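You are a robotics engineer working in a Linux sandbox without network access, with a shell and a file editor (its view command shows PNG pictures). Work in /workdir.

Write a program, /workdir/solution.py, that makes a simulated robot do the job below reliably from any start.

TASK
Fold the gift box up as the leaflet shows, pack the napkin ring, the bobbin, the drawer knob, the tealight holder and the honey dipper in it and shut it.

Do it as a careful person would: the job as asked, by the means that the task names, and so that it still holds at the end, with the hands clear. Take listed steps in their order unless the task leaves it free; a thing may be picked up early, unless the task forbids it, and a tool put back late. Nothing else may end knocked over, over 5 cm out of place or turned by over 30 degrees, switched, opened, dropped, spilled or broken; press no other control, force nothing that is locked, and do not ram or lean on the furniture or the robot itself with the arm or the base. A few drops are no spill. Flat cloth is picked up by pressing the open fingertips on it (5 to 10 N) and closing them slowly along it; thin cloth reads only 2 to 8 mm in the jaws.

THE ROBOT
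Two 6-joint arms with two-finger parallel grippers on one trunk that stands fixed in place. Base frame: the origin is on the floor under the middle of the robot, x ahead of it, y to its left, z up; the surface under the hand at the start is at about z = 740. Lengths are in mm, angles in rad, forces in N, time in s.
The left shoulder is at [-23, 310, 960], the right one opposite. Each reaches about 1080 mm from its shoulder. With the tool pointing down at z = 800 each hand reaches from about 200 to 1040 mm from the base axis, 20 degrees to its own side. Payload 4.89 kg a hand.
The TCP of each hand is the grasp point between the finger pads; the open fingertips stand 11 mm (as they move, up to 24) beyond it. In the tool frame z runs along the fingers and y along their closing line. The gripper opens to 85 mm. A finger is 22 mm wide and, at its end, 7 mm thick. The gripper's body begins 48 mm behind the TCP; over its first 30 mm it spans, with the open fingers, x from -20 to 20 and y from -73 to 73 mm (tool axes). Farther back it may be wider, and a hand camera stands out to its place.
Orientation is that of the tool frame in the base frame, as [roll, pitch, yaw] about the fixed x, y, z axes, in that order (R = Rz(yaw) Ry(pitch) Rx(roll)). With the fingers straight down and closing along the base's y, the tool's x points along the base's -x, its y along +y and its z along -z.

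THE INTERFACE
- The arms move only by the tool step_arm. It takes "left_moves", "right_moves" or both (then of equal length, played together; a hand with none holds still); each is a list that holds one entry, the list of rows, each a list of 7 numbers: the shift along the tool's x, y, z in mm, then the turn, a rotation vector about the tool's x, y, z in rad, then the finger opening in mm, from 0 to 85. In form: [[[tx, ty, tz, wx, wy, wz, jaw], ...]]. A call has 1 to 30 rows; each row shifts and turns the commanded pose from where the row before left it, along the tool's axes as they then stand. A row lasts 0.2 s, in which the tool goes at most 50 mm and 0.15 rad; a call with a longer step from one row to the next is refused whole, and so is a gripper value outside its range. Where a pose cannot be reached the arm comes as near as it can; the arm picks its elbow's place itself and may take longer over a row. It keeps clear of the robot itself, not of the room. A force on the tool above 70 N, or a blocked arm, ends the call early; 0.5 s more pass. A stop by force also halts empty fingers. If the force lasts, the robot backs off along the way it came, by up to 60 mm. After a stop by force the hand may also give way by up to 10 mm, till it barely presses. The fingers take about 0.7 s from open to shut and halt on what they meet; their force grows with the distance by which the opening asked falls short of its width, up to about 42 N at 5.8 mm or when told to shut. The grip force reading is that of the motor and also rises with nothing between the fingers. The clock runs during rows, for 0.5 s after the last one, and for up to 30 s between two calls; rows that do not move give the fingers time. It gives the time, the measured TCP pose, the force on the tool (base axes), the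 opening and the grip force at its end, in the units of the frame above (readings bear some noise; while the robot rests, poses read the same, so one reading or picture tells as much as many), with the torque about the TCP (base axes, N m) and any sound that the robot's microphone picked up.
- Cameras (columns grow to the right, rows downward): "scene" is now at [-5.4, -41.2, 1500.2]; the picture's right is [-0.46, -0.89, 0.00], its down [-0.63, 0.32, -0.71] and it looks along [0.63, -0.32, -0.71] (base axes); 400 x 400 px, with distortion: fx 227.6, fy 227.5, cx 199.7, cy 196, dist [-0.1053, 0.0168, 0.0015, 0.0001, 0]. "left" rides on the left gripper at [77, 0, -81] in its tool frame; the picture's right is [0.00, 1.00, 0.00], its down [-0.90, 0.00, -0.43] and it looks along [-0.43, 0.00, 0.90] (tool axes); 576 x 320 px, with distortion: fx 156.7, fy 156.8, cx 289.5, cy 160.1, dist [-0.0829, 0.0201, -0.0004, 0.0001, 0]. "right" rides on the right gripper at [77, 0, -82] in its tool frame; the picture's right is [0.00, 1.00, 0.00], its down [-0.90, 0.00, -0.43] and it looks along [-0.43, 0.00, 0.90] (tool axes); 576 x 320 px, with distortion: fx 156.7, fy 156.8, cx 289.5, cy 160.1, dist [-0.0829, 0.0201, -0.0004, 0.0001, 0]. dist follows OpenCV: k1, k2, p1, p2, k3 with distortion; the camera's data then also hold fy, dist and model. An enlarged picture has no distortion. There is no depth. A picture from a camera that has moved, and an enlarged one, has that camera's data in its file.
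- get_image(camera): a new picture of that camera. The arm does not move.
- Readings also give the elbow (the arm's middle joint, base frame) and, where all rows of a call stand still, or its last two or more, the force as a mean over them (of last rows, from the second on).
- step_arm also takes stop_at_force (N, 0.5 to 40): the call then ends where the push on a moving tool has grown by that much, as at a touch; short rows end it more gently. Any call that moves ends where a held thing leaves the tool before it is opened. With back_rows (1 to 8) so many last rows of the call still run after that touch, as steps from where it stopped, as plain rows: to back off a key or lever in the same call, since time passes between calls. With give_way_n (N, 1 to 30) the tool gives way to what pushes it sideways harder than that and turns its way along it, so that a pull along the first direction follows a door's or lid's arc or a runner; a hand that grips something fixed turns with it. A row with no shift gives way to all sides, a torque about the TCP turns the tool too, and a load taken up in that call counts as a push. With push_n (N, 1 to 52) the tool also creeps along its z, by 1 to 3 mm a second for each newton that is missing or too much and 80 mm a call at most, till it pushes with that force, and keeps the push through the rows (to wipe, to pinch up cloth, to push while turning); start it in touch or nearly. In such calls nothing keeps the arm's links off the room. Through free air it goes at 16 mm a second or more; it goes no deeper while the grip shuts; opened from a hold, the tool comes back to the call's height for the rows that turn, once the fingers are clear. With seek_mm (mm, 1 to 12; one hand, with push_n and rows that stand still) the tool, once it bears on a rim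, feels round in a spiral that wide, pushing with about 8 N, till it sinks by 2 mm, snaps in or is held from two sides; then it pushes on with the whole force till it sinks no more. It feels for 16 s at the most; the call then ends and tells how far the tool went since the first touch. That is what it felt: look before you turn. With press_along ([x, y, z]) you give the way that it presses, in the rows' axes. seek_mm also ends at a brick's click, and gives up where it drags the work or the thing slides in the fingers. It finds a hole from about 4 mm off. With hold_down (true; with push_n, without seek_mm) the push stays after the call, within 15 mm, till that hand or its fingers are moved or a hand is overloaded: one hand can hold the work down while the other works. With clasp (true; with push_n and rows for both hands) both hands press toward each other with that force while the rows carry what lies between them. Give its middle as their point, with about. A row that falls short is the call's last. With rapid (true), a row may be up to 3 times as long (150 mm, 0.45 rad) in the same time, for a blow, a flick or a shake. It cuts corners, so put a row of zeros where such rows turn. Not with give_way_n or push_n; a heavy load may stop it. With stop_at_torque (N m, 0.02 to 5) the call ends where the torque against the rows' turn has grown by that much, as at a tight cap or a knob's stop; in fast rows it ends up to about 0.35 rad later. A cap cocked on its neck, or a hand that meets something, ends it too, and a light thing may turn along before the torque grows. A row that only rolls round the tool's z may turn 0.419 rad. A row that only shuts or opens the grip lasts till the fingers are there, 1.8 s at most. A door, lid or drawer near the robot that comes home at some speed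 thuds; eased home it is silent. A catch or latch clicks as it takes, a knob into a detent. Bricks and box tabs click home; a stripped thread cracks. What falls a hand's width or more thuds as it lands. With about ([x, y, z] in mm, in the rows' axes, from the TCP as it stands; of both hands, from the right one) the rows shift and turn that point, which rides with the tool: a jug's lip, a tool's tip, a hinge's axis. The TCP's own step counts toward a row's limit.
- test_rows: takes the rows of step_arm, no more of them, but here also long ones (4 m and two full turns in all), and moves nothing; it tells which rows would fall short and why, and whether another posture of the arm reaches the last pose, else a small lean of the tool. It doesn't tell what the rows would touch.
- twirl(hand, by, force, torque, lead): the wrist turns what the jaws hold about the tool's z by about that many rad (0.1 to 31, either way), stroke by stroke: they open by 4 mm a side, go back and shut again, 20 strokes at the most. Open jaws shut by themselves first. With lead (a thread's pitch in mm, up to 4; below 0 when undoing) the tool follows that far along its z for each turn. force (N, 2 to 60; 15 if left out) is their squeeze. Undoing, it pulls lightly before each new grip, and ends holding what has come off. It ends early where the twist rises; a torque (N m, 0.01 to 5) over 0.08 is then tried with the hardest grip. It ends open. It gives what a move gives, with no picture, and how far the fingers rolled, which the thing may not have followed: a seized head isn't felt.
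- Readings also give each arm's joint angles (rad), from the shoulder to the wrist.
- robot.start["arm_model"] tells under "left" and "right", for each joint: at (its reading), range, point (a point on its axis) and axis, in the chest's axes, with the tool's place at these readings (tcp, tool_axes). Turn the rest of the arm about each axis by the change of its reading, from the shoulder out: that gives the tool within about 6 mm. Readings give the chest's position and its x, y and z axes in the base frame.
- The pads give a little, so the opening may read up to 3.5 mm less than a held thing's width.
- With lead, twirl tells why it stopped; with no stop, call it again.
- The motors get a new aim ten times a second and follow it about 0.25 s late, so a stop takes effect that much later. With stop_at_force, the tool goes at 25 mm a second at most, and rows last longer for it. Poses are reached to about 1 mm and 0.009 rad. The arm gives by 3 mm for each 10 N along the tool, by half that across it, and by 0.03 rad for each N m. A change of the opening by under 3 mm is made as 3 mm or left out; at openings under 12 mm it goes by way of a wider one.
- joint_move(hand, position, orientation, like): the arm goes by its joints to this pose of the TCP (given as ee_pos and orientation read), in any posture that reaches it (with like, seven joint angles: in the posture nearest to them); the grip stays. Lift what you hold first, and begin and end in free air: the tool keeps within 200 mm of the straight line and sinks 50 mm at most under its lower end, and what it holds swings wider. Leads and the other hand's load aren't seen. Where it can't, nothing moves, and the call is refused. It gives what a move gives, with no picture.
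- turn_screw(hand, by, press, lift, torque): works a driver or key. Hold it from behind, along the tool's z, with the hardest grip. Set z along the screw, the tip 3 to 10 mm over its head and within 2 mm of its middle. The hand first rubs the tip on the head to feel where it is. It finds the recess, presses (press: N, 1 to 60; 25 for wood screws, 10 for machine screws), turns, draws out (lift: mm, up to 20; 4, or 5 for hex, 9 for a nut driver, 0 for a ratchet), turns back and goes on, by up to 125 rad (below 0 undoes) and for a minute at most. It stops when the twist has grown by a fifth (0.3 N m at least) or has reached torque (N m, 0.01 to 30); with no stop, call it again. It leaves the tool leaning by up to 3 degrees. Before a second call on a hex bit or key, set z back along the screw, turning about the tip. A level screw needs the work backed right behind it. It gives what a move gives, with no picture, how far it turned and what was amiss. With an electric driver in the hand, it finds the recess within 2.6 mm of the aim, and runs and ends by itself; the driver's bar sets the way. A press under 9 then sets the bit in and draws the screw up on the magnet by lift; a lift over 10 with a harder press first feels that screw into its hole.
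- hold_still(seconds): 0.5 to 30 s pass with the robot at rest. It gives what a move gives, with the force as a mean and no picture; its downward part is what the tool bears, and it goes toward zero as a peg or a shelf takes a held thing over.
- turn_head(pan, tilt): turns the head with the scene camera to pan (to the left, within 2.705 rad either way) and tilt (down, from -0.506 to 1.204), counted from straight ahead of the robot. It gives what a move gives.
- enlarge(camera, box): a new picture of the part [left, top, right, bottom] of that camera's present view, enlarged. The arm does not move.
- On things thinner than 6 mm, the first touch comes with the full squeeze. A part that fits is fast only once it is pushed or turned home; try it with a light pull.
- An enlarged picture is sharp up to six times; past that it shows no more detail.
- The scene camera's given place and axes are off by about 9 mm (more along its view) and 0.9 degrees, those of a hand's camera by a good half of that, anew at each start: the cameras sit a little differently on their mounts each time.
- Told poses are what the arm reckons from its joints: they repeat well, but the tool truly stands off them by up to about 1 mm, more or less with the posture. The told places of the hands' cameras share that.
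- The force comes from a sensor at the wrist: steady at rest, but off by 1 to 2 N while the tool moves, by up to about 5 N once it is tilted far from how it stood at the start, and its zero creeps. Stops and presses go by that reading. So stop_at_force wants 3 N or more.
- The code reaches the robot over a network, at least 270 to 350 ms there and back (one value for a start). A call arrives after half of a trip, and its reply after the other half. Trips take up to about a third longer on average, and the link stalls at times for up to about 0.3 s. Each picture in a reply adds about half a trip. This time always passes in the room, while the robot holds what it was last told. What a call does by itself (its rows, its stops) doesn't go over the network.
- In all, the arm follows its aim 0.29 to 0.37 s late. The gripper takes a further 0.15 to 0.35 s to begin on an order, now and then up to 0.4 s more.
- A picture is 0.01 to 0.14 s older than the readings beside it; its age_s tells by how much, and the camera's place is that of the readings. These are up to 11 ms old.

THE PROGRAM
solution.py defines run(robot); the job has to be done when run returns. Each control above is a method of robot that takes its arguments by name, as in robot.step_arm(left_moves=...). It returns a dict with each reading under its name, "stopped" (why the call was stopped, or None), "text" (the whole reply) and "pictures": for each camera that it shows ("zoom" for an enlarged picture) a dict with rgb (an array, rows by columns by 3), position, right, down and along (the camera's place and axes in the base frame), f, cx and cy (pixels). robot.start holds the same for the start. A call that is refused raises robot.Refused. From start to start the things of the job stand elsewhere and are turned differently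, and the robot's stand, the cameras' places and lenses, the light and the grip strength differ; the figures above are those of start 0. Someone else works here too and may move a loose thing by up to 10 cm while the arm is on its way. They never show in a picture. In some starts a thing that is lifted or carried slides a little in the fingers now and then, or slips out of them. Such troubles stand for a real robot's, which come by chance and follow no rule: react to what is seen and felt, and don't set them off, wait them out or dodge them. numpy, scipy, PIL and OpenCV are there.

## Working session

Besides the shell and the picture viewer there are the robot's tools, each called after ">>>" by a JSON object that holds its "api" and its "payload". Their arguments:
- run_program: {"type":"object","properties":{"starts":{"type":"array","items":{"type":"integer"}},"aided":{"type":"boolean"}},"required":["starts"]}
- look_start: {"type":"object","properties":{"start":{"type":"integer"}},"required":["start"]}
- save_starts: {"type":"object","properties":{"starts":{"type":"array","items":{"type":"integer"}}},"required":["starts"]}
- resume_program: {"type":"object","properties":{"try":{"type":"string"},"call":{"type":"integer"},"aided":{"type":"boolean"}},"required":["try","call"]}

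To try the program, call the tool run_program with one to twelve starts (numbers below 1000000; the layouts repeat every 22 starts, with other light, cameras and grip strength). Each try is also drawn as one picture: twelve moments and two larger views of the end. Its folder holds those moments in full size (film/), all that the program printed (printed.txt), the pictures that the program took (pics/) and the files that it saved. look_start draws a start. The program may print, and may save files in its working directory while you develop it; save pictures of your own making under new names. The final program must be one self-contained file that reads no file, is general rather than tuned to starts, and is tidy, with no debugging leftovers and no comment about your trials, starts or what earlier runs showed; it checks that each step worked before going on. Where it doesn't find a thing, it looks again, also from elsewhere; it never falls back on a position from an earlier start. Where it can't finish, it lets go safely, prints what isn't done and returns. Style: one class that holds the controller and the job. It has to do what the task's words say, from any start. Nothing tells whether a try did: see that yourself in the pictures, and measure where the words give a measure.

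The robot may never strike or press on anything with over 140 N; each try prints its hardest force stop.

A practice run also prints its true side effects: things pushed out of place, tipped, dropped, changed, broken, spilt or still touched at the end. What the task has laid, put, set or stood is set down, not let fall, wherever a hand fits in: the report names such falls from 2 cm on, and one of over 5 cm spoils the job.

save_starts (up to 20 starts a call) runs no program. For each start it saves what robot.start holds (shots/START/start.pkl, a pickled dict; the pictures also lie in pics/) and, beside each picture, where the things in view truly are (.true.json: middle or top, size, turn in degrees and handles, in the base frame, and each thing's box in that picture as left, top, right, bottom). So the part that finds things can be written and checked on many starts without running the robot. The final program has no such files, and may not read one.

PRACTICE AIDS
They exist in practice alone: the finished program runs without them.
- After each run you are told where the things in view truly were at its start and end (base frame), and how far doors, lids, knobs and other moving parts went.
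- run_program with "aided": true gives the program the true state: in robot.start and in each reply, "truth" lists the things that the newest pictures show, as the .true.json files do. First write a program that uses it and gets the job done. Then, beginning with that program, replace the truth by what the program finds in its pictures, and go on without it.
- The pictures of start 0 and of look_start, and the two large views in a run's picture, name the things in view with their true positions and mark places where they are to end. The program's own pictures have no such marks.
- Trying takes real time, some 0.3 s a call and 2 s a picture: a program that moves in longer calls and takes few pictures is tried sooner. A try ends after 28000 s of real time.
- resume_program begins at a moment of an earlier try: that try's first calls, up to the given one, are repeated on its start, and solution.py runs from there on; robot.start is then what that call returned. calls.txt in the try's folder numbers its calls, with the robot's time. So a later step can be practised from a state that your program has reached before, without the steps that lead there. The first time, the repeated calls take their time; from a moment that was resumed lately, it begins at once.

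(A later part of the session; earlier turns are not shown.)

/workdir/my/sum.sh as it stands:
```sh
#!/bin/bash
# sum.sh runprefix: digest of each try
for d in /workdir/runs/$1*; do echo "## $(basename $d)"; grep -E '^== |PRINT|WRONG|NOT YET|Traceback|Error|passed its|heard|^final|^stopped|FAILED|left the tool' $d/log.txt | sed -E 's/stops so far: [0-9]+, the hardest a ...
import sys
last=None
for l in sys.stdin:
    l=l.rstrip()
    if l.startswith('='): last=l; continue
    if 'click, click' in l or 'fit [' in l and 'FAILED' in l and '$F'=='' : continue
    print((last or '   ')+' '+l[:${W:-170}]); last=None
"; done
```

>>> {"api": "run_program", "payload": {"starts": [700100,700118,700114,700005,700020,700069,700043,700062,700035,700081,700072,700032], "aided": true}}

```text
start 700100: the program ran to its end; ended at 932 s after 351 calls; force stops 0; side effects: none; picture: runs/112_start700100/film.png
truly, at the start (base frame, mm): gift box middle [746.0, 207.0, 741.0], turned 53.0 degrees; napkin ring middle [1022.0, 186.0, 751.0], turned 85.0 degrees; gift box inside top [744.0, 208.0, 743.0], turned 53.0 degrees; bobbin middle [881.0, 124.0, 755.0], turned 32.0 degrees; drawer knob middle [991.0, 92.0, 752.0], turned -140.0 degrees; tealight holder middle [1112.0, 269.0, 751.0], turned -147.0 degrees; honey dipper middle [843.0, 25.0, 752.0], turned -35.0 degrees; gift box lid middle [548.0, 354.0, 741.0], turned to 0.0 degrees (shut 90.0, open 0.0); gift box left front ear middle [776.0, 34.0, 741.0], turned to 0.0 degrees (shut 90.0, open 0.0); gift box left lid wing middle [479.0, 267.0, 741.0], turned to 0.0 degrees (shut 90.0, open 0.0); gift box left side middle [674.0, 110.0, 741.0], turned to 0.0 degrees (shut 90.0, open 0.0); gift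 box lid flap middle [455.0, 423.0, 741.0], turned to 0.0 degrees (shut 90.0, open 0.0); gift box right lid wing middle [612.0, 445.0, 741.0], turned to 0.0 degrees (shut 90.0, open 0.0); gift box back wall middle [645.0, 282.0, 741.0], turned to -0.0 degrees (shut 90.0, open 0.0); gift box left back ear middle [573.0, 185.0, 741.0], turned to 0.0 degrees (shut 90.0, open 0.0); gift box right back ear middle [717.0, 378.0, 741.0], turned to 0.0 degrees (shut 90.0, open 0.0)
truly, at the end (base frame, mm): gift box middle [621.0, 252.0, 741.0], turned 46.0 degrees; napkin ring middle [643.0, 293.0, 754.0], turned -170.0 degrees; gift box inside top [620.0, 253.0, 743.0], turned 46.0 degrees; bobbin middle [631.0, 200.0, 755.0], turned -12.0 degrees; drawer knob middle [677.0, 250.0, 755.0], turned -139.0 degrees
truly, parts that move: gift box lid turns from 90 (shut) to 0 (open) degrees: 0 at the start, -3.2 to 92.8 on the way, 92.8 at the end; gift box left front ear turns from 90 (shut) to 0 (open) degrees: 0 at the start, -76.4 to 142.7 on the way, 89.6 at the end; gift box left lid wing turns from 90 (shut) to 0 (open) degrees: 0 at the start, 0 to 172 on the way, 97.6 at the end; gift box left side turns from 90 (shut) to 0 (open) degrees: 0 at the start, 0 to 160.1 on the way, 89.4 at the end; gift box lid flap turns from 90 (shut) to 0 (open) degrees: 0 at the start, 0 to 129.7 on the way, 87.2 at the end; gift box right lid wing turns from 90 (shut) to 0 (open) degrees: 0 at the start, 0 to 172 on the way, 97 at the end; gift box back wall turns from 90 (shut) to 0 (open) degrees: -0 at the start, -0 to 90.5 on the way, 88.8 at the end; gift box left back ear turns from 90 (shut) to 0 (open) degrees: 0 at the start, -76.4 to 158.3 on the way, 89.5 at the end
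The box is folded, packed and shut.

start 700118: the program ran to its end; ended at 902 s after 346 calls; force stops 0; side effects: none; picture: runs/112_start700118/film.png
truly, at the start (base frame, mm): gift box middle [692.0, 354.0, 741.0], turned 82.0 degrees; napkin ring middle [913.0, 176.0, 751.0], turned -137.0 degrees; gift box inside top [691.0, 354.0, 743.0], turned 82.0 degrees; bobbin middle [1064.0, 129.0, 752.0], turned 169.0 degrees; drawer knob middle [1000.0, 214.0, 752.0], turned -65.0 degrees; tealight holder middle [770.0, 136.0, 751.0], turned -68.0 degrees; honey dipper middle [847.0, 30.0, 751.0], turned 84.0 degrees; gift box back wall middle [568.0, 371.0, 741.0], turned to -0.0 degrees (shut 90.0, open 0.0); gift box right back ear middle [585.0, 491.0, 741.0], turned to 0.0 degrees (shut 90.0, open 0.0); gift box lid middle [448.0, 388.0, 741.0], turned to 0.0 degrees (shut 90.0, open 0.0); gift box right lid wing middle [460.0, 498.0, 741.0], turned to 0.0 degrees (shut 90.0, open 0.0); gift box right side middle [709.0, 474.0, 741.0], turned to 0.0 degrees (shut 90.0, open 0.0); gift box left back ear middle [552.0, 252.0, 741.0], turned to 0.0 degrees (shut 90.0, open 0.0); gift box left lid wing middle [430.0, 279.0, 741.0], turned to 0.0 degrees (shut 90.0, open 0.0); gift box lid flap middle [334.0, 404.0, 741.0], turned to 0.0 degrees (shut 90.0, open 0.0); gift box left side middle [676.0, 235.0, 741.0], turned to 0.0 degrees (shut 90.0, open 0.0)
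truly, at the end (base frame, mm): gift box middle [620.0, 256.0, 741.0], turned 45.0 degrees; gift box inside top [619.0, 257.0, 743.0], turned 45.0 degrees; drawer knob middle [673.0, 251.0, 755.0], turned -60.0 degrees; tealight holder middle [585.0, 238.0, 754.0], turned -38.0 degrees; honey dipper middle [572.0, 302.0, 754.0], turned 45.0 degrees
truly, parts that move: gift box back wall turns from 90 (shut) to 0 (open) degrees: -0 at the start, -0 to 90.5 on the way, 87.8 at the end; gift box right back ear turns from 90 (shut) to 0 (open) degrees: 0 at the start, -78.9 to 155.8 on the way, 89.5 at the end; gift box lid turns from 90 (shut) to 0 (open) degrees: 0 at the start, -1.7 to 94.1 on the way, 94.1 at the end; gift box right lid wing turns from 90 (shut) to 0 (open) degrees: 0 at the start, 0 to 172 on the way, 96.1 at the end; gift box right side turns from 90 (shut) to 0 (open) degrees: 0 at the start, 0 to 161 on the way, 89 at the end; gift box left back ear turns from 90 (shut) to 0 (open) degrees: 0 at the start, -73.7 to 162.4 on the way, 89.4 at the end; gift box left lid wing turns from 90 (shut) to 0 (open) degrees: 0 at the start, 0 to 170.1 on the way, 95.9 at the end; gift box lid flap turns from 90 (shut) to 0 (open) degrees: 0 at the start, 0 to 131.7 on the way, 85.7 at the end
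The box is folded, packed and shut.

start 700114: the program ran to its end; ended at 821 s after 320 calls; force stops 0; side effects: none; picture: runs/112_start700114/film.png
truly, at the start (base frame, mm): gift box middle [687.0, 411.0, 741.0], turned 38.0 degrees; napkin ring middle [1005.0, 265.0, 751.0], turned -43.0 degrees; gift box inside top [686.0, 412.0, 743.0], turned 38.0 degrees; bobbin middle [922.0, 261.0, 752.0], turned -74.0 degrees; drawer knob middle [920.0, 74.0, 752.0], turned -161.0 degrees; tealight holder middle [815.0, 15.0, 751.0], turned -86.0 degrees; honey dipper middle [1084.0, 185.0, 751.0], turned 48.0 degrees; gift box back wall middle [610.0, 510.0, 741.0], turned to -0.0 degrees (shut 90.0, open 0.0); gift box left back ear middle [515.0, 437.0, 741.0], turned to 0.0 degrees (shut 90.0, open 0.0); gift box right back ear middle [706.0, 583.0, 741.0], turned to 0.0 degrees (shut 90.0, open 0.0); gift box lid middle [537.0, 606.0, 741.0], turned to 0.0 degrees (shut 90.0, open 0.0); gift box left side middle [591.0, 337.0, 741.0], turned to 0.0 degrees (shut 90.0, open 0.0); gift box right side middle [783.0, 484.0, 741.0], turned to 0.0 degrees (shut 90.0, open 0.0); gift box left lid wing middle [447.0, 541.0, 741.0], turned to 0.0 degrees (shut 90.0, open 0.0); gift box right lid wing middle [623.0, 676.0, 741.0], turned to 0.0 degrees (shut 90.0, open 0.0); box leaflet middle [882.0, 600.0, 873.0], turned -50.0 degrees
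truly, at the end (base frame, mm): gift box middle [591.0, 270.0, 741.0], turned 43.0 degrees; napkin ring middle [613.0, 309.0, 754.0], turned -30.0 degrees; gift box inside top [590.0, 271.0, 743.0], turned 43.0 degrees; drawer knob middle [647.0, 265.0, 755.0], turned -162.0 degrees; tealight holder middle [553.0, 251.0, 754.0], turned -24.0 degrees; honey dipper middle [552.0, 325.0, 754.0], turned -134.0 degrees; gift box right back ear middle [575.0, 390.0, 765.0], turned to 89.4 degrees (shut 90.0, open 0.0); gift box back wall middle [521.0, 345.0, 766.0], turned to 87.4 degrees (shut 90.0, open 0.0)
truly, parts that move: gift box back wall turns from 90 (shut) to 0 (open) degrees: -0 at the start, -0 to 90.5 on the way, 87.4 at the end; gift box left back ear turns from 90 (shut) to 0 (open) degrees: 0 at the start, -75.3 to 158.4 on the way, 89.4 at the end; gift box right back ear turns from 90 (shut) to 0 (open) degrees: 0 at the start, -78.9 to 159.2 on the way, 89.4 at the end; gift box lid turns from 90 (shut) to 0 (open) degrees: 0 at the start, -1.6 to 93.1 on the way, 93.1 at the end; gift box left side turns from 90 (shut) to 0 (open) degrees: 0 at the start, 0 to 159.8 on the way, 90 at the end; gift box right side turns from 90 (shut) to 0 (open) degrees: 0 at the start, 0 to 161.1 on the way, 89.9 at the end; gift box left lid wing turns from 90 (shut) to 0 (open) degrees: 0 at the start, 0 to 171 on the way, 95.6 at the end; gift box right lid wing turns from 90 (shut) to 0 (open) degrees: 0 at the start, 0 to 172 on the way, 96.8 at the end
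The box is folded, packed and shut.

start 700005: the program ran to its end; ended at 830 s after 332 calls; force stops 0; side effects: none; picture: runs/112_start700005/film.png
truly, at the start (base frame, mm): gift box middle [656.0, -215.0, 742.0], turned -4.0 degrees; napkin ring middle [686.0, -600.0, 751.0], turned -24.0 degrees; gift box inside top [656.0, -213.0, 743.0], turned -4.0 degrees; bobbin middle [755.0, -498.0, 752.0], turned 56.0 degrees; drawer knob middle [551.0, -522.0, 752.0], turned -133.0 degrees; tealight holder middle [901.0, -409.0, 751.0], turned -116.0 degrees; honey dipper middle [863.0, -489.0, 751.0], turned 11.0 degrees; gift box left lid wing middle [561.0, 41.0, 741.0], turned to 0.0 degrees (shut 90.0, open 0.0); gift box left back ear middle [543.0, -82.0, 742.0], turned to -0.0 degrees (shut 90.0, open 0.0); gift box lid middle [671.0, 31.0, 741.0], turned to 0.1 degrees (shut 90.0, open 0.0); gift box back wall middle [664.0, -89.0, 742.0], turned to -0.1 degrees (shut 90.0, open 0.0); gift box left side middle [535.0, -207.0, 742.0], turned to -0.0 degrees (shut 90.0, open 0.0); gift box lid flap middle [679.0, 147.0, 741.0], turned to -0.0 degrees (shut 90.0, open 0.0); gift box right lid wing middle [782.0, 27.0, 741.0], turned to 0.0 degrees (shut 90.0, open 0.0); gift box right back ear middle [784.0, -97.0, 742.0], turned to -0.0 degrees (shut 90.0, open 0.0); gift box inner wall middle [644.0, -394.0, 742.0], turned to 0.0 degrees (shut 90.0, open 0.0)
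truly, at the end (base frame, mm): gift box middle [575.0, -142.0, 741.0], turned 1.0 degrees; napkin ring middle [617.0, -128.0, 754.0], turned -39.0 degrees; gift box inside top [575.0, -141.0, 743.0], turned 1.0 degrees; bobbin middle [544.0, -188.0, 755.0], turned 150.0 degrees; drawer knob middle [610.0, -181.0, 755.0], turned -57.0 degrees; tealight holder middle [532.0, -133.0, 754.0], turned -73.0 degrees; honey dipper middle [571.0, -74.0, 754.0], turned 0.0 degrees; vane middle [545.0, 483.0, 768.0], turned -90.0 degrees; vane middle [601.0, 483.0, 768.0], turned -90.0 degrees; vane hub middle [570.0, 655.0, 749.0], turned -90.0 degrees; vane middle [657.0, 483.0, 768.0], turned -90.0 degrees
truly, parts that move: gift box left lid wing turns from 90 (shut) to 0 (open) degrees: 0 at the start, 0 to 172 on the way, 95.9 at the end; gift box left back ear turns from 90 (shut) to 0 (open) degrees: -0 at the start, -76.1 to 157.3 on the way, 89.4 at the end; gift box lid turns from 90 (shut) to 0 (open) degrees: 0.1 at the start, -1.6 to 93 on the way, 93 at the end; gift box back wall turns from 90 (shut) to 0 (open) degrees: -0.1 at the start, -0.1 to 90.5 on the way, 87.4 at the end; gift box left side turns from 90 (shut) to 0 (open) degrees: -0 at the start, -0 to 160 on the way, 89.3 at the end; gift box lid flap turns from 90 (shut) to 0 (open) degrees: -0 at the start, -0 to 130.9 on the way, 86.7 at the end; gift box right lid wing turns from 90 (shut) to 0 (open) degrees: 0 at the start, 0 to 172 on the way, 97.4 at the end; gift box right back ear turns from 90 (shut) to 0 (open) degrees: -0 at the start, -78.5 to 156 on the way, 89.4 at the end
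Trying again: the box is not where it was.
Trying again: the box is not where it was.
The box is folded, packed and shut.

start 700020: the program ran to its end; ended at 928 s after 363 calls; force stops 1, the hardest at 70 N; side effects: none; picture: runs/112_start700020/film.png
truly, at the start (base frame, mm): gift box middle [690.0, 434.0, 742.0], turned 58.0 degrees; napkin ring middle [879.0, 126.0, 751.0], turned 33.0 degrees; gift box inside top [688.0, 435.0, 743.0], turned 58.0 degrees; bobbin middle [808.0, 172.0, 752.0], turned -179.0 degrees; drawer knob middle [887.0, 256.0, 752.0], turned 56.0 degrees; tealight holder middle [985.0, 297.0, 751.0], turned -122.0 degrees; honey dipper middle [987.0, 150.0, 751.0], turned -140.0 degrees; gift box left lid wing middle [419.0, 470.0, 741.0], turned to 0.0 degrees (shut 90.0, open 0.0); gift box left back ear middle [520.0, 397.0, 742.0], turned to -0.0 degrees (shut 90.0, open 0.0); gift box lid middle [480.0, 563.0, 741.0], turned to 0.1 degrees (shut 90.0, open 0.0); gift box back wall middle [582.0, 500.0, 742.0], turned to -0.1 degrees (shut 90.0, open 0.0); gift box lid flap middle [381.0, 624.0, 741.0], turned to -0.0 degrees (shut 90.0, open 0.0); gift box left side middle [626.0, 331.0, 742.0], turned to -0.0 degrees (shut 90.0, open 0.0); gift box right lid wing middle [535.0, 659.0, 741.0], turned to 0.0 degrees (shut 90.0, open 0.0); gift box right back ear middle [646.0, 602.0, 742.0], turned to -0.0 degrees (shut 90.0, open 0.0); gift box right side middle [753.0, 537.0, 742.0], turned to -0.0 degrees (shut 90.0, open 0.0)
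truly, at the end (base frame, mm): gift box middle [597.0, 262.0, 741.0], turned 46.0 degrees; gift box inside top [596.0, 263.0, 743.0], turned 46.0 degrees; drawer knob middle [651.0, 257.0, 755.0], turned 120.0 degrees; tealight holder middle [558.0, 238.0, 754.0], turned 164.0 degrees; honey dipper middle [549.0, 309.0, 754.0], turned -136.0 degrees; gift box right back ear middle [576.0, 380.0, 766.0], turned to 90.8 degrees (shut 90.0, open 0.0); gift box back wall middle [524.0, 334.0, 766.0], turned to 88.6 degrees (shut 90.0, open 0.0)
truly, parts that move: gift box left lid wing turns from 90 (shut) to 0 (open) degrees: 0 at the start, 0 to 172 on the way, 98.1 at the end; gift box left back ear turns from 90 (shut) to 0 (open) degrees: -0 at the start, -75 to 162.2 on the way, 89.5 at the end; gift box lid turns from 90 (shut) to 0 (open) degrees: 0.1 at the start, -1.6 to 93.1 on the way, 93.1 at the end; gift box back wall turns from 90 (shut) to 0 (open) degrees: -0.1 at the start, -0.1 to 90.5 on the way, 88.6 at the end; gift box lid flap turns from 90 (shut) to 0 (open) degrees: -0 at the start, -0 to 130.5 on the way, 86.9 at the end; gift box left side turns from 90 (shut) to 0 (open) degrees: -0 at the start, -0 to 159.7 on the way, 89.4 at the end; gift box right lid wing turns from 90 (shut) to 0 (open) degrees: 0 at the start, 0 to 172 on the way, 97.1 at the end; gift box right back ear turns from 90 (shut) to 0 (open) degrees: -0 at the start, -78.9 to 158.1 on the way, 90.8 at the end
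Trying again: a hand ran into something.
The box is folded, packed and shut.

start 700069: the program ran to its end; ended at 863 s after 332 calls; force stops 0; side effects: none; picture: runs/112_start700069/film.png
truly, at the start (base frame, mm): gift box middle [740.0, 289.0, 741.0], turned 36.0 degrees; napkin ring middle [1092.0, 231.0, 751.0], turned -107.0 degrees; gift box inside top [739.0, 291.0, 743.0], turned 36.0 degrees; bobbin middle [831.0, 19.0, 752.0], turned -10.0 degrees; drawer knob middle [944.0, 337.0, 752.0], turned 116.0 degrees; tealight holder middle [1019.0, 141.0, 751.0], turned -37.0 degrees; honey dipper middle [892.0, 152.0, 753.0], turned 145.0 degrees; gift box lid middle [596.0, 489.0, 741.0], turned to 0.0 degrees (shut 90.0, open 0.0); gift box left lid wing middle [504.0, 427.0, 741.0], turned to 0.0 degrees (shut 90.0, open 0.0); gift box lid flap middle [528.0, 583.0, 741.0], turned to 0.0 degrees (shut 90.0, open 0.0); gift box back wall middle [666.0, 392.0, 741.0], turned to -0.0 degrees (shut 90.0, open 0.0); gift box right lid wing middle [684.0, 557.0, 741.0], turned to 0.0 degrees (shut 90.0, open 0.0); gift box left front ear middle [716.0, 116.0, 741.0], turned to -0.0 degrees (shut 90.0, open 0.0); gift box left back ear middle [569.0, 321.0, 741.0], turned to 0.0 degrees (shut 90.0, open 0.0); gift box right back ear middle [764.0, 461.0, 741.0], turned to 0.0 degrees (shut 90.0, open 0.0); gift box left side middle [642.0, 219.0, 741.0], turned to 0.0 degrees (shut 90.0, open 0.0)
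truly, at the end (base frame, mm): gift box middle [614.0, 258.0, 741.0], turned 43.0 degrees; napkin ring middle [626.0, 288.0, 754.0], turned 157.0 degrees; gift box inside top [613.0, 259.0, 743.0], turned 43.0 degrees; bobbin middle [626.0, 205.0, 755.0], turned -72.0 degrees; drawer knob middle [669.0, 254.0, 755.0], turned 69.0 degrees; honey dipper middle [567.0, 305.0, 754.0], turned 43.0 degrees
truly, parts that move: gift box lid turns from 90 (shut) to 0 (open) degrees: 0 at the start, -1.5 to 91.5 on the way, 91.5 at the end; gift box left lid wing turns from 90 (shut) to 0 (open) degrees: 0 at the start, 0 to 172 on the way, 97.4 at the end; gift box lid flap turns from 90 (shut) to 0 (open) degrees: 0 at the start, 0 to 130.5 on the way, 88.5 at the end; gift box back wall turns from 90 (shut) to 0 (open) degrees: -0 at the start, -0 to 90.5 on the way, 89 at the end; gift box right lid wing turns from 90 (shut) to 0 (open) degrees: 0 at the start, 0 to 172 on the way, 97 at the end; gift box left front ear turns from 90 (shut) to 0 (open) degrees: -0 at the start, -76.7 to 140 on the way, 89.6 at the end; gift box left back ear turns from 90 (shut) to 0 (open) degrees: 0 at the start, -76.7 to 159.2 on the way, 89.5 at the end; gift box right back ear turns from 90 (shut) to 0 (open) degrees: 0 at the start, -78.9 to 160.4 on the way, 89.5 at the end
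The box is folded, packed and shut.

start 700043: the program ran to its end; ended at 880 s after 345 calls; force stops 0; side effects: none; picture: runs/112_start700043/film.png
truly, at the start (base frame, mm): gift box middle [753.0, 306.0, 741.0], turned 39.0 degrees; napkin ring middle [921.0, 231.0, 754.0], turned 8.0 degrees; gift box inside top [752.0, 308.0, 743.0], turned 39.0 degrees; bobbin middle [955.0, 328.0, 752.0], turned 171.0 degrees; drawer knob middle [951.0, 115.0, 752.0], turned -108.0 degrees; tealight holder middle [1038.0, 282.0, 751.0], turned 34.0 degrees; honey dipper middle [774.0, 54.0, 751.0], turned 35.0 degrees; gift box left back ear middle [580.0, 329.0, 741.0], turned to 0.0 degrees (shut 90.0, open 0.0); gift box left lid wing middle [510.0, 432.0, 741.0], turned to 0.0 degrees (shut 90.0, open 0.0); gift box back wall middle [674.0, 405.0, 741.0], turned to -0.0 degrees (shut 90.0, open 0.0); gift box lid middle [599.0, 499.0, 741.0], turned to 0.0 degrees (shut 90.0, open 0.0); gift box left side middle [658.0, 231.0, 741.0], turned to 0.0 degrees (shut 90.0, open 0.0); gift box lid flap middle [526.0, 589.0, 741.0], turned to 0.0 degrees (shut 90.0, open 0.0); gift box left front ear middle [738.0, 132.0, 741.0], turned to -0.0 degrees (shut 90.0, open 0.0); gift box right lid wing middle [683.0, 571.0, 741.0], turned to 0.0 degrees (shut 90.0, open 0.0); gift box right back ear middle [768.0, 479.0, 741.0], turned to 0.0 degrees (shut 90.0, open 0.0)
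truly, at the end (base frame, mm): gift box middle [619.0, 254.0, 741.0], turned 44.0 degrees; napkin ring middle [637.0, 288.0, 754.0], turned -24.0 degrees; gift box inside top [618.0, 256.0, 743.0], turned 44.0 degrees; bobbin middle [628.0, 200.0, 755.0], turned 113.0 degrees; tealight holder middle [581.0, 235.0, 754.0], turned -42.0 degrees; honey dipper middle [574.0, 301.0, 754.0], turned 44.0 degrees
truly, parts that move: gift box left back ear turns from 90 (shut) to 0 (open) degrees: 0 at the start, -76.5 to 159 on the way, 89.5 at the end; gift box left lid wing turns from 90 (shut) to 0 (open) degrees: 0 at the start, 0 to 172 on the way, 97.4 at the end; gift box back wall turns from 90 (shut) to 0 (open) degrees: -0 at the start, -0 to 90.5 on the way, 88.7 at the end; gift box lid turns from 90 (shut) to 0 (open) degrees: 0 at the start, -1.6 to 93.3 on the way, 93.3 at the end; gift box left side turns from 90 (shut) to 0 (open) degrees: 0 at the start, 0 to 160.2 on the way, 89.5 at the end; gift box lid flap turns from 90 (shut) to 0 (open) degrees: 0 at the start, 0 to 131 on the way, 86.7 at the end; gift box left front ear turns from 90 (shut) to 0 (open) degrees: -0 at the start, -76.6 to 141.1 on the way, 89.6 at the end; gift box right lid wing turns from 90 (shut) to 0 (open) degrees: 0 at the start, 0 to 172 on the way, 96.6 at the end
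The box is folded, packed and shut.

start 700062: the program ran to its end; ended at 841 s after 326 calls; force stops 0; side effects: none; picture: runs/112_start700062/film.png
truly, at the start (base frame, mm): gift box middle [631.0, -224.0, 742.0], turned 11.0 degrees; napkin ring middle [700.0, -628.0, 751.0], turned -143.0 degrees; gift box inside top [631.0, -222.0, 743.0], turned 11.0 degrees; bobbin middle [533.0, -509.0, 752.0], turned -94.0 degrees; drawer knob middle [722.0, -516.0, 752.0], turned 5.0 degrees; tealight holder middle [903.0, -484.0, 751.0], turned 19.0 degrees; honey dipper middle [893.0, -601.0, 751.0], turned 82.0 degrees; gift box back wall middle [607.0, -100.0, 742.0], turned to -0.1 degrees (shut 90.0, open 0.0); gift box lid middle [584.0, 18.0, 741.0], turned to 0.1 degrees (shut 90.0, open 0.0); gift box right lid wing middle [692.0, 43.0, 741.0], turned to 0.0 degrees (shut 90.0, open 0.0); gift box right back ear middle [725.0, -78.0, 742.0], turned to -0.0 degrees (shut 90.0, open 0.0); gift box left lid wing middle [474.0, 0.0, 741.0], turned to 0.0 degrees (shut 90.0, open 0.0); gift box left back ear middle [489.0, -124.0, 742.0], turned to -0.0 degrees (shut 90.0, open 0.0); gift box lid flap middle [561.0, 132.0, 741.0], turned to -0.0 degrees (shut 90.0, open 0.0); gift box right side middle [749.0, -200.0, 742.0], turned to -0.0 degrees (shut 90.0, open 0.0); gift box left side middle [512.0, -247.0, 742.0], turned to -0.0 degrees (shut 90.0, open 0.0)
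truly, at the end (base frame, mm): gift box middle [583.0, -159.0, 741.0], turned -1.0 degrees; napkin ring middle [624.0, -146.0, 754.0], turned -83.0 degrees; gift box inside top [583.0, -158.0, 743.0], turned -1.0 degrees; bobbin middle [551.0, -205.0, 755.0], turned -5.0 degrees; drawer knob middle [616.0, -202.0, 755.0], turned 79.0 degrees; tealight holder middle [539.0, -146.0, 754.0], turned 77.0 degrees; honey dipper middle [589.0, -91.0, 754.0], turned 179.0 degrees; vane middle [545.0, 433.0, 768.0], turned -90.0 degrees; vane hub middle [570.0, 605.0, 749.0], turned -90.0 degrees; vane middle [601.0, 433.0, 768.0], turned -90.0 degrees
truly, parts that move: gift box back wall turns from 90 (shut) to 0 (open) degrees: -0.1 at the start, -0.1 to 90.5 on the way, 87.4 at the end; gift box lid turns from 90 (shut) to 0 (open) degrees: 0.1 at the start, -1.5 to 93.1 on the way, 93.1 at the end; gift box right lid wing turns from 90 (shut) to 0 (open) degrees: 0 at the start, 0 to 172 on the way, 96.9 at the end; gift box right back ear turns from 90 (shut) to 0 (open) degrees: -0 at the start, -78 to 157.8 on the way, 89.4 at the end; gift box left lid wing turns from 90 (shut) to 0 (open) degrees: 0 at the start, 0 to 172 on the way, 97.1 at the end; gift box left back ear turns from 90 (shut) to 0 (open) degrees: -0 at the start, -76.4 to 158.5 on the way, 89.4 at the end; gift box lid flap turns from 90 (shut) to 0 (open) degrees: -0 at the start, -0 to 129.1 on the way, 86.6 at the end; gift box right side turns from 90 (shut) to 0 (open) degrees: -0 at the start, -0 to 160.6 on the way, 89.4 at the end
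The box is folded, packed and shut.

start 700035: the program ran to its end; ended at 897 s after 348 calls; force stops 0; side effects: none; picture: runs/112_start700035/film.png
truly, at the start (base frame, mm): gift box middle [662.0, 376.0, 742.0], turned 51.0 degrees; napkin ring middle [960.0, 247.0, 751.0], turned 22.0 degrees; gift box inside top [661.0, 377.0, 743.0], turned 51.0 degrees; bobbin middle [921.0, 340.0, 752.0], turned 7.0 degrees; drawer knob middle [1027.0, 325.0, 752.0], turned -66.0 degrees; tealight holder middle [728.0, 102.0, 751.0], turned 20.0 degrees; honey dipper middle [893.0, 103.0, 751.0], turned -42.0 degrees; gift box back wall middle [564.0, 455.0, 742.0], turned to -0.1 degrees (shut 90.0, open 0.0); gift box right back ear middle [639.0, 548.0, 742.0], turned to -0.0 degrees (shut 90.0, open 0.0); gift box left back ear middle [489.0, 360.0, 742.0], turned to -0.0 degrees (shut 90.0, open 0.0); gift box lid middle [469.0, 530.0, 741.0], turned to 0.1 degrees (shut 90.0, open 0.0); gift box right side middle [737.0, 470.0, 742.0], turned to -0.0 degrees (shut 90.0, open 0.0); gift box right lid wing middle [536.0, 618.0, 741.0], turned to 0.0 degrees (shut 90.0, open 0.0); gift box left side middle [587.0, 282.0, 742.0], turned to -0.0 degrees (shut 90.0, open 0.0); gift box left lid wing middle [398.0, 445.0, 741.0], turned to 0.0 degrees (shut 90.0, open 0.0); gift box front wall middle [760.0, 298.0, 742.0], turned to -0.0 degrees (shut 90.0, open 0.0)
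truly, at the end (base frame, mm): gift box middle [597.0, 270.0, 741.0], turned 43.0 degrees; napkin ring middle [620.0, 308.0, 754.0], turned 16.0 degrees; gift box inside top [596.0, 271.0, 743.0], turned 43.0 degrees; bobbin middle [608.0, 214.0, 755.0], turned -39.0 degrees; drawer knob middle [651.0, 263.0, 755.0], turned -56.0 degrees; tealight holder middle [564.0, 247.0, 754.0], turned 78.0 degrees; honey dipper middle [550.0, 314.0, 754.0], turned 43.0 degrees; gift box right back ear middle [580.0, 389.0, 766.0], turned to 89.5 degrees (shut 90.0, open 0.0); gift box back wall middle [527.0, 344.0, 766.0], turned to 89.0 degrees (shut 90.0, open 0.0)
truly, parts that move: gift box back wall turns from 90 (shut) to 0 (open) degrees: -0.1 at the start, -0.1 to 90.5 on the way, 89 at the end; gift box right back ear turns from 90 (shut) to 0 (open) degrees: -0 at the start, -78.9 to 159.9 on the way, 89.5 at the end; gift box left back ear turns from 90 (shut) to 0 (open) degrees: -0 at the start, -76.2 to 158.5 on the way, 89.5 at the end; gift box lid turns from 90 (shut) to 0 (open) degrees: 0.1 at the start, -1.7 to 91.5 on the way, 91.5 at the end; gift box right side turns from 90 (shut) to 0 (open) degrees: -0 at the start, -0 to 161 on the way, 89 at the end; gift box right lid wing turns from 90 (shut) to 0 (open) degrees: 0 at the start, 0 to 172 on the way, 97.3 at the end; gift box left side turns from 90 (shut) to 0 (open) degrees: -0 at the start, -0 to 160.1 on the way, 89.2 at the end; gift box left lid wing turns from 90 (shut) to 0 (open) degrees: 0 at the start, 0 to 172 on the way, 96.6 at the end
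The box is folded, packed and shut.

start 700081: the program ran to its end; ended at 815 s after 332 calls; force stops 0; side effects: none; picture: runs/112_start700081/film.png
truly, at the start (base frame, mm): gift box middle [698.0, -213.0, 741.0], turned -2.0 degrees; napkin ring middle [707.0, -514.0, 751.0], turned 175.0 degrees; gift box inside top [698.0, -212.0, 743.0], turned -2.0 degrees; bobbin middle [540.0, -464.0, 752.0], turned -68.0 degrees; drawer knob middle [754.0, -591.0, 752.0], turned 63.0 degrees; tealight holder middle [793.0, -505.0, 751.0], turned 171.0 degrees; honey dipper middle [880.0, -387.0, 751.0], turned 97.0 degrees; gift box left back ear middle [582.0, -84.0, 741.0], turned to 0.0 degrees (shut 90.0, open 0.0); gift box left side middle [578.0, -209.0, 741.0], turned to 0.0 degrees (shut 90.0, open 0.0); gift box left lid wing middle [596.0, 40.0, 741.0], turned to 0.0 degrees (shut 90.0, open 0.0); gift box back wall middle [703.0, -88.0, 741.0], turned to -0.0 degrees (shut 90.0, open 0.0); gift box lid middle [707.0, 33.0, 741.0], turned to 0.0 degrees (shut 90.0, open 0.0); gift box left front ear middle [573.0, -336.0, 741.0], turned to -0.0 degrees (shut 90.0, open 0.0); gift box inner wall middle [692.0, -393.0, 741.0], turned to 0.0 degrees (shut 90.0, open 0.0); gift box lid flap middle [711.0, 149.0, 741.0], turned to 0.0 degrees (shut 90.0, open 0.0); gift box front wall middle [694.0, -339.0, 741.0], turned to -0.0 degrees (shut 90.0, open 0.0)
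truly, at the end (base frame, mm): gift box middle [572.0, -144.0, 741.0], turned 4.0 degrees; napkin ring middle [610.0, -127.0, 754.0], turned -136.0 degrees; gift box inside top [571.0, -142.0, 743.0], turned 4.0 degrees; bobbin middle [543.0, -191.0, 755.0], turned 22.0 degrees; drawer knob middle [608.0, -181.0, 755.0], turned 127.0 degrees; tealight holder middle [528.0, -131.0, 754.0], turned -132.0 degrees; vane middle [545.0, 483.0, 768.0], turned -90.0 degrees; vane middle [601.0, 483.0, 768.0], turned -90.0 degrees; vane hub middle [570.0, 655.0, 749.0], turned -90.0 degrees; vane middle [657.0, 483.0, 768.0], turned -90.0 degrees
truly, parts that move: gift box left back ear turns from 90 (shut) to 0 (open) degrees: 0 at the start, -76.4 to 159.1 on the way, 89.5 at the end; gift box left side turns from 90 (shut) to 0 (open) degrees: 0 at the start, 0 to 160.2 on the way, 89.2 at the end; gift box left lid wing turns from 90 (shut) to 0 (open) degrees: 0 at the start, 0 to 172 on the way, 95.1 at the end; gift box back wall turns from 90 (shut) to 0 (open) degrees: -0 at the start, -0 to 90.5 on the way, 88.2 at the end; gift box lid turns from 90 (shut) to 0 (open) degrees: 0 at the start, -1.5 to 92.4 on the way, 92.4 at the end; gift box left front ear turns from 90 (shut) to 0 (open) degrees: -0 at the start, -76.5 to 145.2 on the way, 89.6 at the end; gift box inner wall turns from 90 (shut) to 0 (open) degrees: 0 at the start, 0 to 111.7 on the way, 93.4 at the end; gift box lid flap turns from 90 (shut) to 0 (open) degrees: 0 at the start, 0 to 130 on the way, 87.5 at the end
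The box is folded, packed and shut.

start 700072: the program ran to its end; ended at 933 s after 362 calls; force stops 0; side effects: none; picture: runs/112_start700072/film.png
truly, at the start (base frame, mm): gift box middle [576.0, 468.0, 742.0], turned 68.0 degrees; napkin ring middle [876.0, 293.0, 751.0], turned 143.0 degrees; gift box inside top [575.0, 468.0, 743.0], turned 68.0 degrees; drawer knob middle [972.0, 251.0, 752.0], turned -117.0 degrees; tealight holder middle [923.0, 178.0, 751.0], turned -179.0 degrees; honey dipper middle [822.0, 80.0, 751.0], turned 81.0 degrees; gift box left back ear middle [415.0, 404.0, 742.0], turned to -0.0 degrees (shut 90.0, open 0.0); gift box left side middle [531.0, 356.0, 742.0], turned to -0.0 degrees (shut 90.0, open 0.0); gift box back wall middle [460.0, 515.0, 742.0], turned to -0.1 degrees (shut 90.0, open 0.0); gift box left lid wing middle [303.0, 459.0, 741.0], turned to 0.0 degrees (shut 90.0, open 0.0); gift box left front ear middle [649.0, 308.0, 742.0], turned to -0.0 degrees (shut 90.0, open 0.0); gift box lid middle [348.0, 561.0, 741.0], turned to 0.1 degrees (shut 90.0, open 0.0); gift box front wall middle [693.0, 420.0, 742.0], turned to -0.0 degrees (shut 90.0, open 0.0); gift box right back ear middle [506.0, 627.0, 742.0], turned to -0.0 degrees (shut 90.0, open 0.0); gift box right side middle [622.0, 579.0, 742.0], turned to -0.0 degrees (shut 90.0, open 0.0); gift box wall top middle [718.0, 410.0, 742.0], turned to 0.0 degrees (shut 90.0, open 0.0)
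truly, at the end (base frame, mm): gift box middle [651.0, 295.0, 741.0], turned 46.0 degrees; napkin ring middle [673.0, 335.0, 754.0], turned -171.0 degrees; gift box inside top [650.0, 297.0, 743.0], turned 46.0 degrees; drawer knob middle [707.0, 296.0, 755.0], turned 159.0 degrees; gift box back wall middle [577.0, 366.0, 766.0], turned to 88.5 degrees (shut 90.0, open 0.0)
truly, parts that move: gift box left back ear turns from 90 (shut) to 0 (open) degrees: -0 at the start, -74.4 to 160.9 on the way, 89.5 at the end; gift box left side turns from 90 (shut) to 0 (open) degrees: -0 at the start, -0 to 159.5 on the way, 89.2 at the end; gift box back wall turns from 90 (shut) to 0 (open) degrees: -0.1 at the start, -0.1 to 90.5 on the way, 88.5 at the end; gift box left lid wing turns from 90 (shut) to 0 (open) degrees: 0 at the start, 0 to 172 on the way, 97.9 at the end; gift box left front ear turns from 90 (shut) to 0 (open) degrees: -0 at the start, -74.4 to 140.3 on the way, 89.6 at the end; gift box lid turns from 90 (shut) to 0 (open) degrees: 0.1 at the start, -1.6 to 91.9 on the way, 91.9 at the end; gift box front wall turns from 90 (shut) to 0 (open) degrees: -0 at the start, -0 to 93.5 on the way, 89.4 at the end; gift box right back ear turns from 90 (shut) to 0 (open) degrees: -0 at the start, -78.9 to 157.9 on the way, 89.5 at the end
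The box is folded, packed and shut.

start 700032: the program ran to its end; ended at 931 s after 358 calls; force stops 0; side effects: none; picture: runs/112_start700032/film.png
truly, at the start (base frame, mm): gift box middle [633.0, 432.0, 741.0], turned 60.0 degrees; napkin ring middle [1027.0, 235.0, 751.0], turned -63.0 degrees; gift box inside top [632.0, 433.0, 743.0], turned 60.0 degrees; bobbin middle [885.0, 328.0, 752.0], turned -61.0 degrees; drawer knob middle [873.0, 232.0, 752.0], turned -9.0 degrees; tealight holder middle [970.0, 123.0, 751.0], turned -143.0 degrees; honey dipper middle [828.0, 108.0, 751.0], turned -54.0 degrees; gift box back wall middle [524.0, 495.0, 741.0], turned to -0.0 degrees (shut 90.0, open 0.0); gift box right back ear middle [585.0, 599.0, 741.0], turned to 0.0 degrees (shut 90.0, open 0.0); gift box right side middle [693.0, 537.0, 741.0], turned to 0.0 degrees (shut 90.0, open 0.0); gift box lid middle [420.0, 555.0, 741.0], turned to 0.0 degrees (shut 90.0, open 0.0); gift box right lid wing middle [472.0, 653.0, 741.0], turned to 0.0 degrees (shut 90.0, open 0.0); gift box left back ear middle [465.0, 390.0, 741.0], turned to 0.0 degrees (shut 90.0, open 0.0); gift box left side middle [573.0, 328.0, 741.0], turned to 0.0 degrees (shut 90.0, open 0.0); gift box left lid wing middle [362.0, 461.0, 741.0], turned to 0.0 degrees (shut 90.0, open 0.0); gift box front wall middle [742.0, 370.0, 741.0], turned to -0.0 degrees (shut 90.0, open 0.0)
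truly, at the end (base frame, mm): gift box middle [596.0, 266.0, 741.0], turned 42.0 degrees; gift box inside top [595.0, 268.0, 743.0], turned 42.0 degrees; bobbin middle [604.0, 213.0, 755.0], turned -108.0 degrees; honey dipper middle [552.0, 316.0, 754.0], turned -138.0 degrees; gift box right back ear middle [581.0, 386.0, 765.0], turned to 89.5 degrees (shut 90.0, open 0.0); gift box back wall middle [527.0, 342.0, 766.0], turned to 88.3 degrees (shut 90.0, open 0.0)
truly, parts that move: gift box back wall turns from 90 (shut) to 0 (open) degrees: -0 at the start, -0 to 90.5 on the way, 88.3 at the end; gift box right back ear turns from 90 (shut) to 0 (open) degrees: 0 at the start, -78.9 to 160.6 on the way, 89.5 at the end; gift box right side turns from 90 (shut) to 0 (open) degrees: 0 at the start, 0 to 161.1 on the way, 90.1 at the end; gift box lid turns from 90 (shut) to 0 (open) degrees: 0 at the start, -1.6 to 92.3 on the way, 92.3 at the end; gift box right lid wing turns from 90 (shut) to 0 (open) degrees: 0 at the start, 0 to 172 on the way, 97 at the end; gift box left back ear turns from 90 (shut) to 0 (open) degrees: 0 at the start, -75.4 to 157.3 on the way, 89.5 at the end; gift box left side turns from 90 (shut) to 0 (open) degrees: 0 at the start, 0 to 159.8 on the way, 89.2 at the end; gift box left lid wing turns from 90 (shut) to 0 (open) degrees: 0 at the start, 0 to 172 on the way, 97 at the end
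The box is folded, packed and shut.
```

```bash
cd /workdir; my/sum.sh 112 | grep -v "=end\|is folded" | cut -c1-200; grep -n -B12 -A8 "ran into" runs/112_start700020/log.txt | cut -c1-250; grep -n -B6 -A4 "not where" runs/112_start700005/log.txt | cut -c1-250
```

```text
## 112_start700005
=lid flap#183 PRINT Trying again: the box is not where it was.
=left lid wing#203 PRINT Trying again: the box is not where it was.
## 112_start700020
=right side#22  ! 51.8 stopped in row 1 (left hand): the force on the tool passed its limit at 70 N
    PRINT Trying again: a hand ran into something.
## 112_start700032
## 112_start700035
## 112_start700043
=left back ear#134  WRONG {'left back ear': (93, 82.0)}
## 112_start700062
=left back ear#101  WRONG {'left back ear': (92, 82.0)}
=front wall#112  ! 375.6 stopped in row 14 (right hand): the held thing left the tool
=shut#303  ! 822.4 stopped in row 3 (left hand): the held thing left the tool
## 112_start700069
## 112_start700072
=front wall#158  ! 480.1 stopped in row 14 (left hand): the held thing left the tool
=shut#337  ! 912.0 stopped in row 4 (left hand): the held thing left the tool
## 112_start700081
=right front ear#81  WRONG {'right front ear': (88, 76.9)}
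=left back ear#114  WRONG {'left back ear': (92, 81.9)}
## 112_start700100
## 112_start700114
=shut#296  ! 801.7 stopped in row 3 (left hand): the held thing left the tool
## 112_start700118
1-== survey  #0 t=0 cpu=1
2-   fit [5, 7, 9, 11, 13, 15, 16] ok [(486, 506), (286, 305), (385, 428), (289, 432), (499, 522), (403, 427), (242, 260)] [0.2 0.1 0. ] d[-0.   0.8] 0.0 |
3-things [0.7 0.9 0.8 0.7 0.8] #22 41.9 L [-269.9 -295.9  257.1] F [1 0 1] j85 d[0.2 0.8] -0.0 
4-   found ('honey ', array([-1.9, -0.2])) ('tealig', array([ 0.2, -1.2])) ('napkin', array([ 0.1, -0.1])) ('bobbin', array([1. , 1.6])) ('drawer', array([ 2.6, -0.4]))
5-== right side  #22 t=42 cpu=8
6-moves [('drag', array([ -56.6, -113.8,   -0. ])), ('swing', (286, -13.385174103617345))] #22 41.9 L [-269.9 -295.9  257.1] F [1 0 1] j85 d[0.2 0.8] -0.0 
7-refind bobbin 3.1 [0.48280698588956256] #24 46.0 L [-159.8 -236.8  104. ] F [0 0 1] j57 d[-0.   0.8] 0.1 
8-   ! 51.8 stopped in row 1 (left hand): the force on the tool passed its limit at 70 N (the readings are from after the stop); the commanded pose is now the measured one
9:PRINT Trying again: a hand ran into something.
10-   fit [33] ok [(279, 298)] [1.5 1.5 0.1] d[1.6 0.5] 0.1 RS 0(-0)+-1.3 |
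11-   fit [33] ok [(278, 298)] [1.5 1.5 0.1] d[1.6 0.4] 0.1 RS 0(-0)+-1.3 |
12-== right side  #33 t=63 cpu=8
13-moves [('drag', array([ -55.4, -112.6,   -0. ])), ('swing', (286, -13.398354593291288))] #33 62.9 L [ 47.3 -12.6 217. ] F [0 0 0] j85 d[1.6 0.4] 0.1 
14-refind bobbin 2.1 [0.6833163066893249] #35 66.1 L [-161.2 -238.6  103.8] F [0 1 1] j57 d[1.6 0.4] 0.1 
15-lifted   #38 73.5 L [-161.1 -238.7  108.6] F [ 1  1 -1] j32 d[1.6 0.4] 0.1 
16-down     #42 82.5 L [-235.7 -288.9   26.7] F [1 0 1] j32 d[1.8 0.4] -0.0 
17-set bobbin [1.2 3.2 0. ] #44 86.1 L [-235.9 -288.8  107.4] F [ 0 -1  1] j85 d[1.8 0.4] -0.0 
134-ADRIFT right [ -1.4  -0.4 -18. ] #179 484.1 L [117.3 285.2 199.9] F [0 0 0] j0 R [-52.5 173.9 136.1] F [-1  0 -1] j0 d[ 4.7 13.4] 1.9 tilt27 
135-   fit [183] ok [(509, 512)] [1.6 1.5 0.2] d[-1.   0.8] 0.3 RW 99(98)+-1.2 lid -0(-1)+-2.2 BW 26(27)+-1.8 | LBE 89(82)
136-   fit [183] ok [(505, 508)] [1.6 1.5 0.2] d[-1.   0.8] 0.3 RW 99(98)+-1.2 lid -0(-1)+-2.3 BW 26(27)+-1.8 | LBE 89(82)
137-== lid flap  #183 t=490 cpu=33
138-plan left 1 spot [-20. 185.] az 300 tilt 35 room 24 cpu 2.9
139-   fit [185, 186] FAILED [(111, 114), (94, 204)] [1.3 1.1 0.2] d[-1.   0.8] 0.3 | LBE 89(82)
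140:PRINT Trying again: the box is not where it was.
141-   fit [188] ok [(522, 525)] [1.6 1.6 0.2] d[-0.8  0.9] 0.3 flap 2(0)+-3.9 lid -1(-1)+-2.3 BW 26(27)+-1.8 | LBE 89(82)
142-   fit [188] ok [(517, 520)] [1.6 1.6 0.2] d[-0.8  0.8] 0.3 flap 2(0)+-4.0 lid -1(-1)+-2.3 BW 26(27)+-1.8 | LBE 89(82)
143-== lid flap  #188 t=502 cpu=37
144-plan left 1 spot [ 20. 185.] az 280 tilt 25 room 24 cpu 3.3
--
152-ADRIFT right [ -0.1   1.1 -21.5] #200 539.9 L [  1.1 373.5 225.6] F [0 1 0] j0 R [ 19.9 178.4 126.4] F [ 0  0 -2] j0 d[-0.5 12.9] 0.4 tilt26 
153-   fit [203] ok [(485, 489)] [1.6 1.6 0.2] d[-1.3  1.3] 0.2 flap 67(66)+-1.1 lid -1(-1)+-2.3 BW 26(27)+-1.8 | LBE 89(82)
154-   fit [203] ok [(484, 489)] [1.6 1.6 0.2] d[-1.3  1.3] 0.2 flap 67(66)+-1.1 lid -0(-1)+-2.3 BW 26(27)+-1.9 | LBE 89(82)
155-== left lid wing  #203 t=544 cpu=41
156-plan left 0 spot [-20. 185.] az 300 tilt 35 room 24 cpu 3.5
157-   fit [205, 206] FAILED [(370, 374), (100, 207)] [1.1 1.1 0.2] d[-1.3  1.3] 0.2 | LBE 89(82)
158:PRINT Trying again: the box is not where it was.
159-TRAVELOFF right [-0.4 -0.7 -2.8] #207 556.6 d[-1.3  1.3] 0.2 
160-   fit [208] ok [(483, 489)] [1.6 1.6 0.2] d[-1.6  1.4] 0.2 LW 20(23)+-4.1 lid -1(-1)+-2.3 BW 26(27)+-1.8 | LBE 89(82)
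161-   fit [208] ok [(478, 484)] [1.6 1.6 0.2] d[-1.7  1.4] 0.2 LW 16(23)+-5.0 lid -1(-1)+-2.4 BW 26(27)+-1.9 | LBE 89(82)
162-== left lid wing  #208 t=557 cpu=45
```

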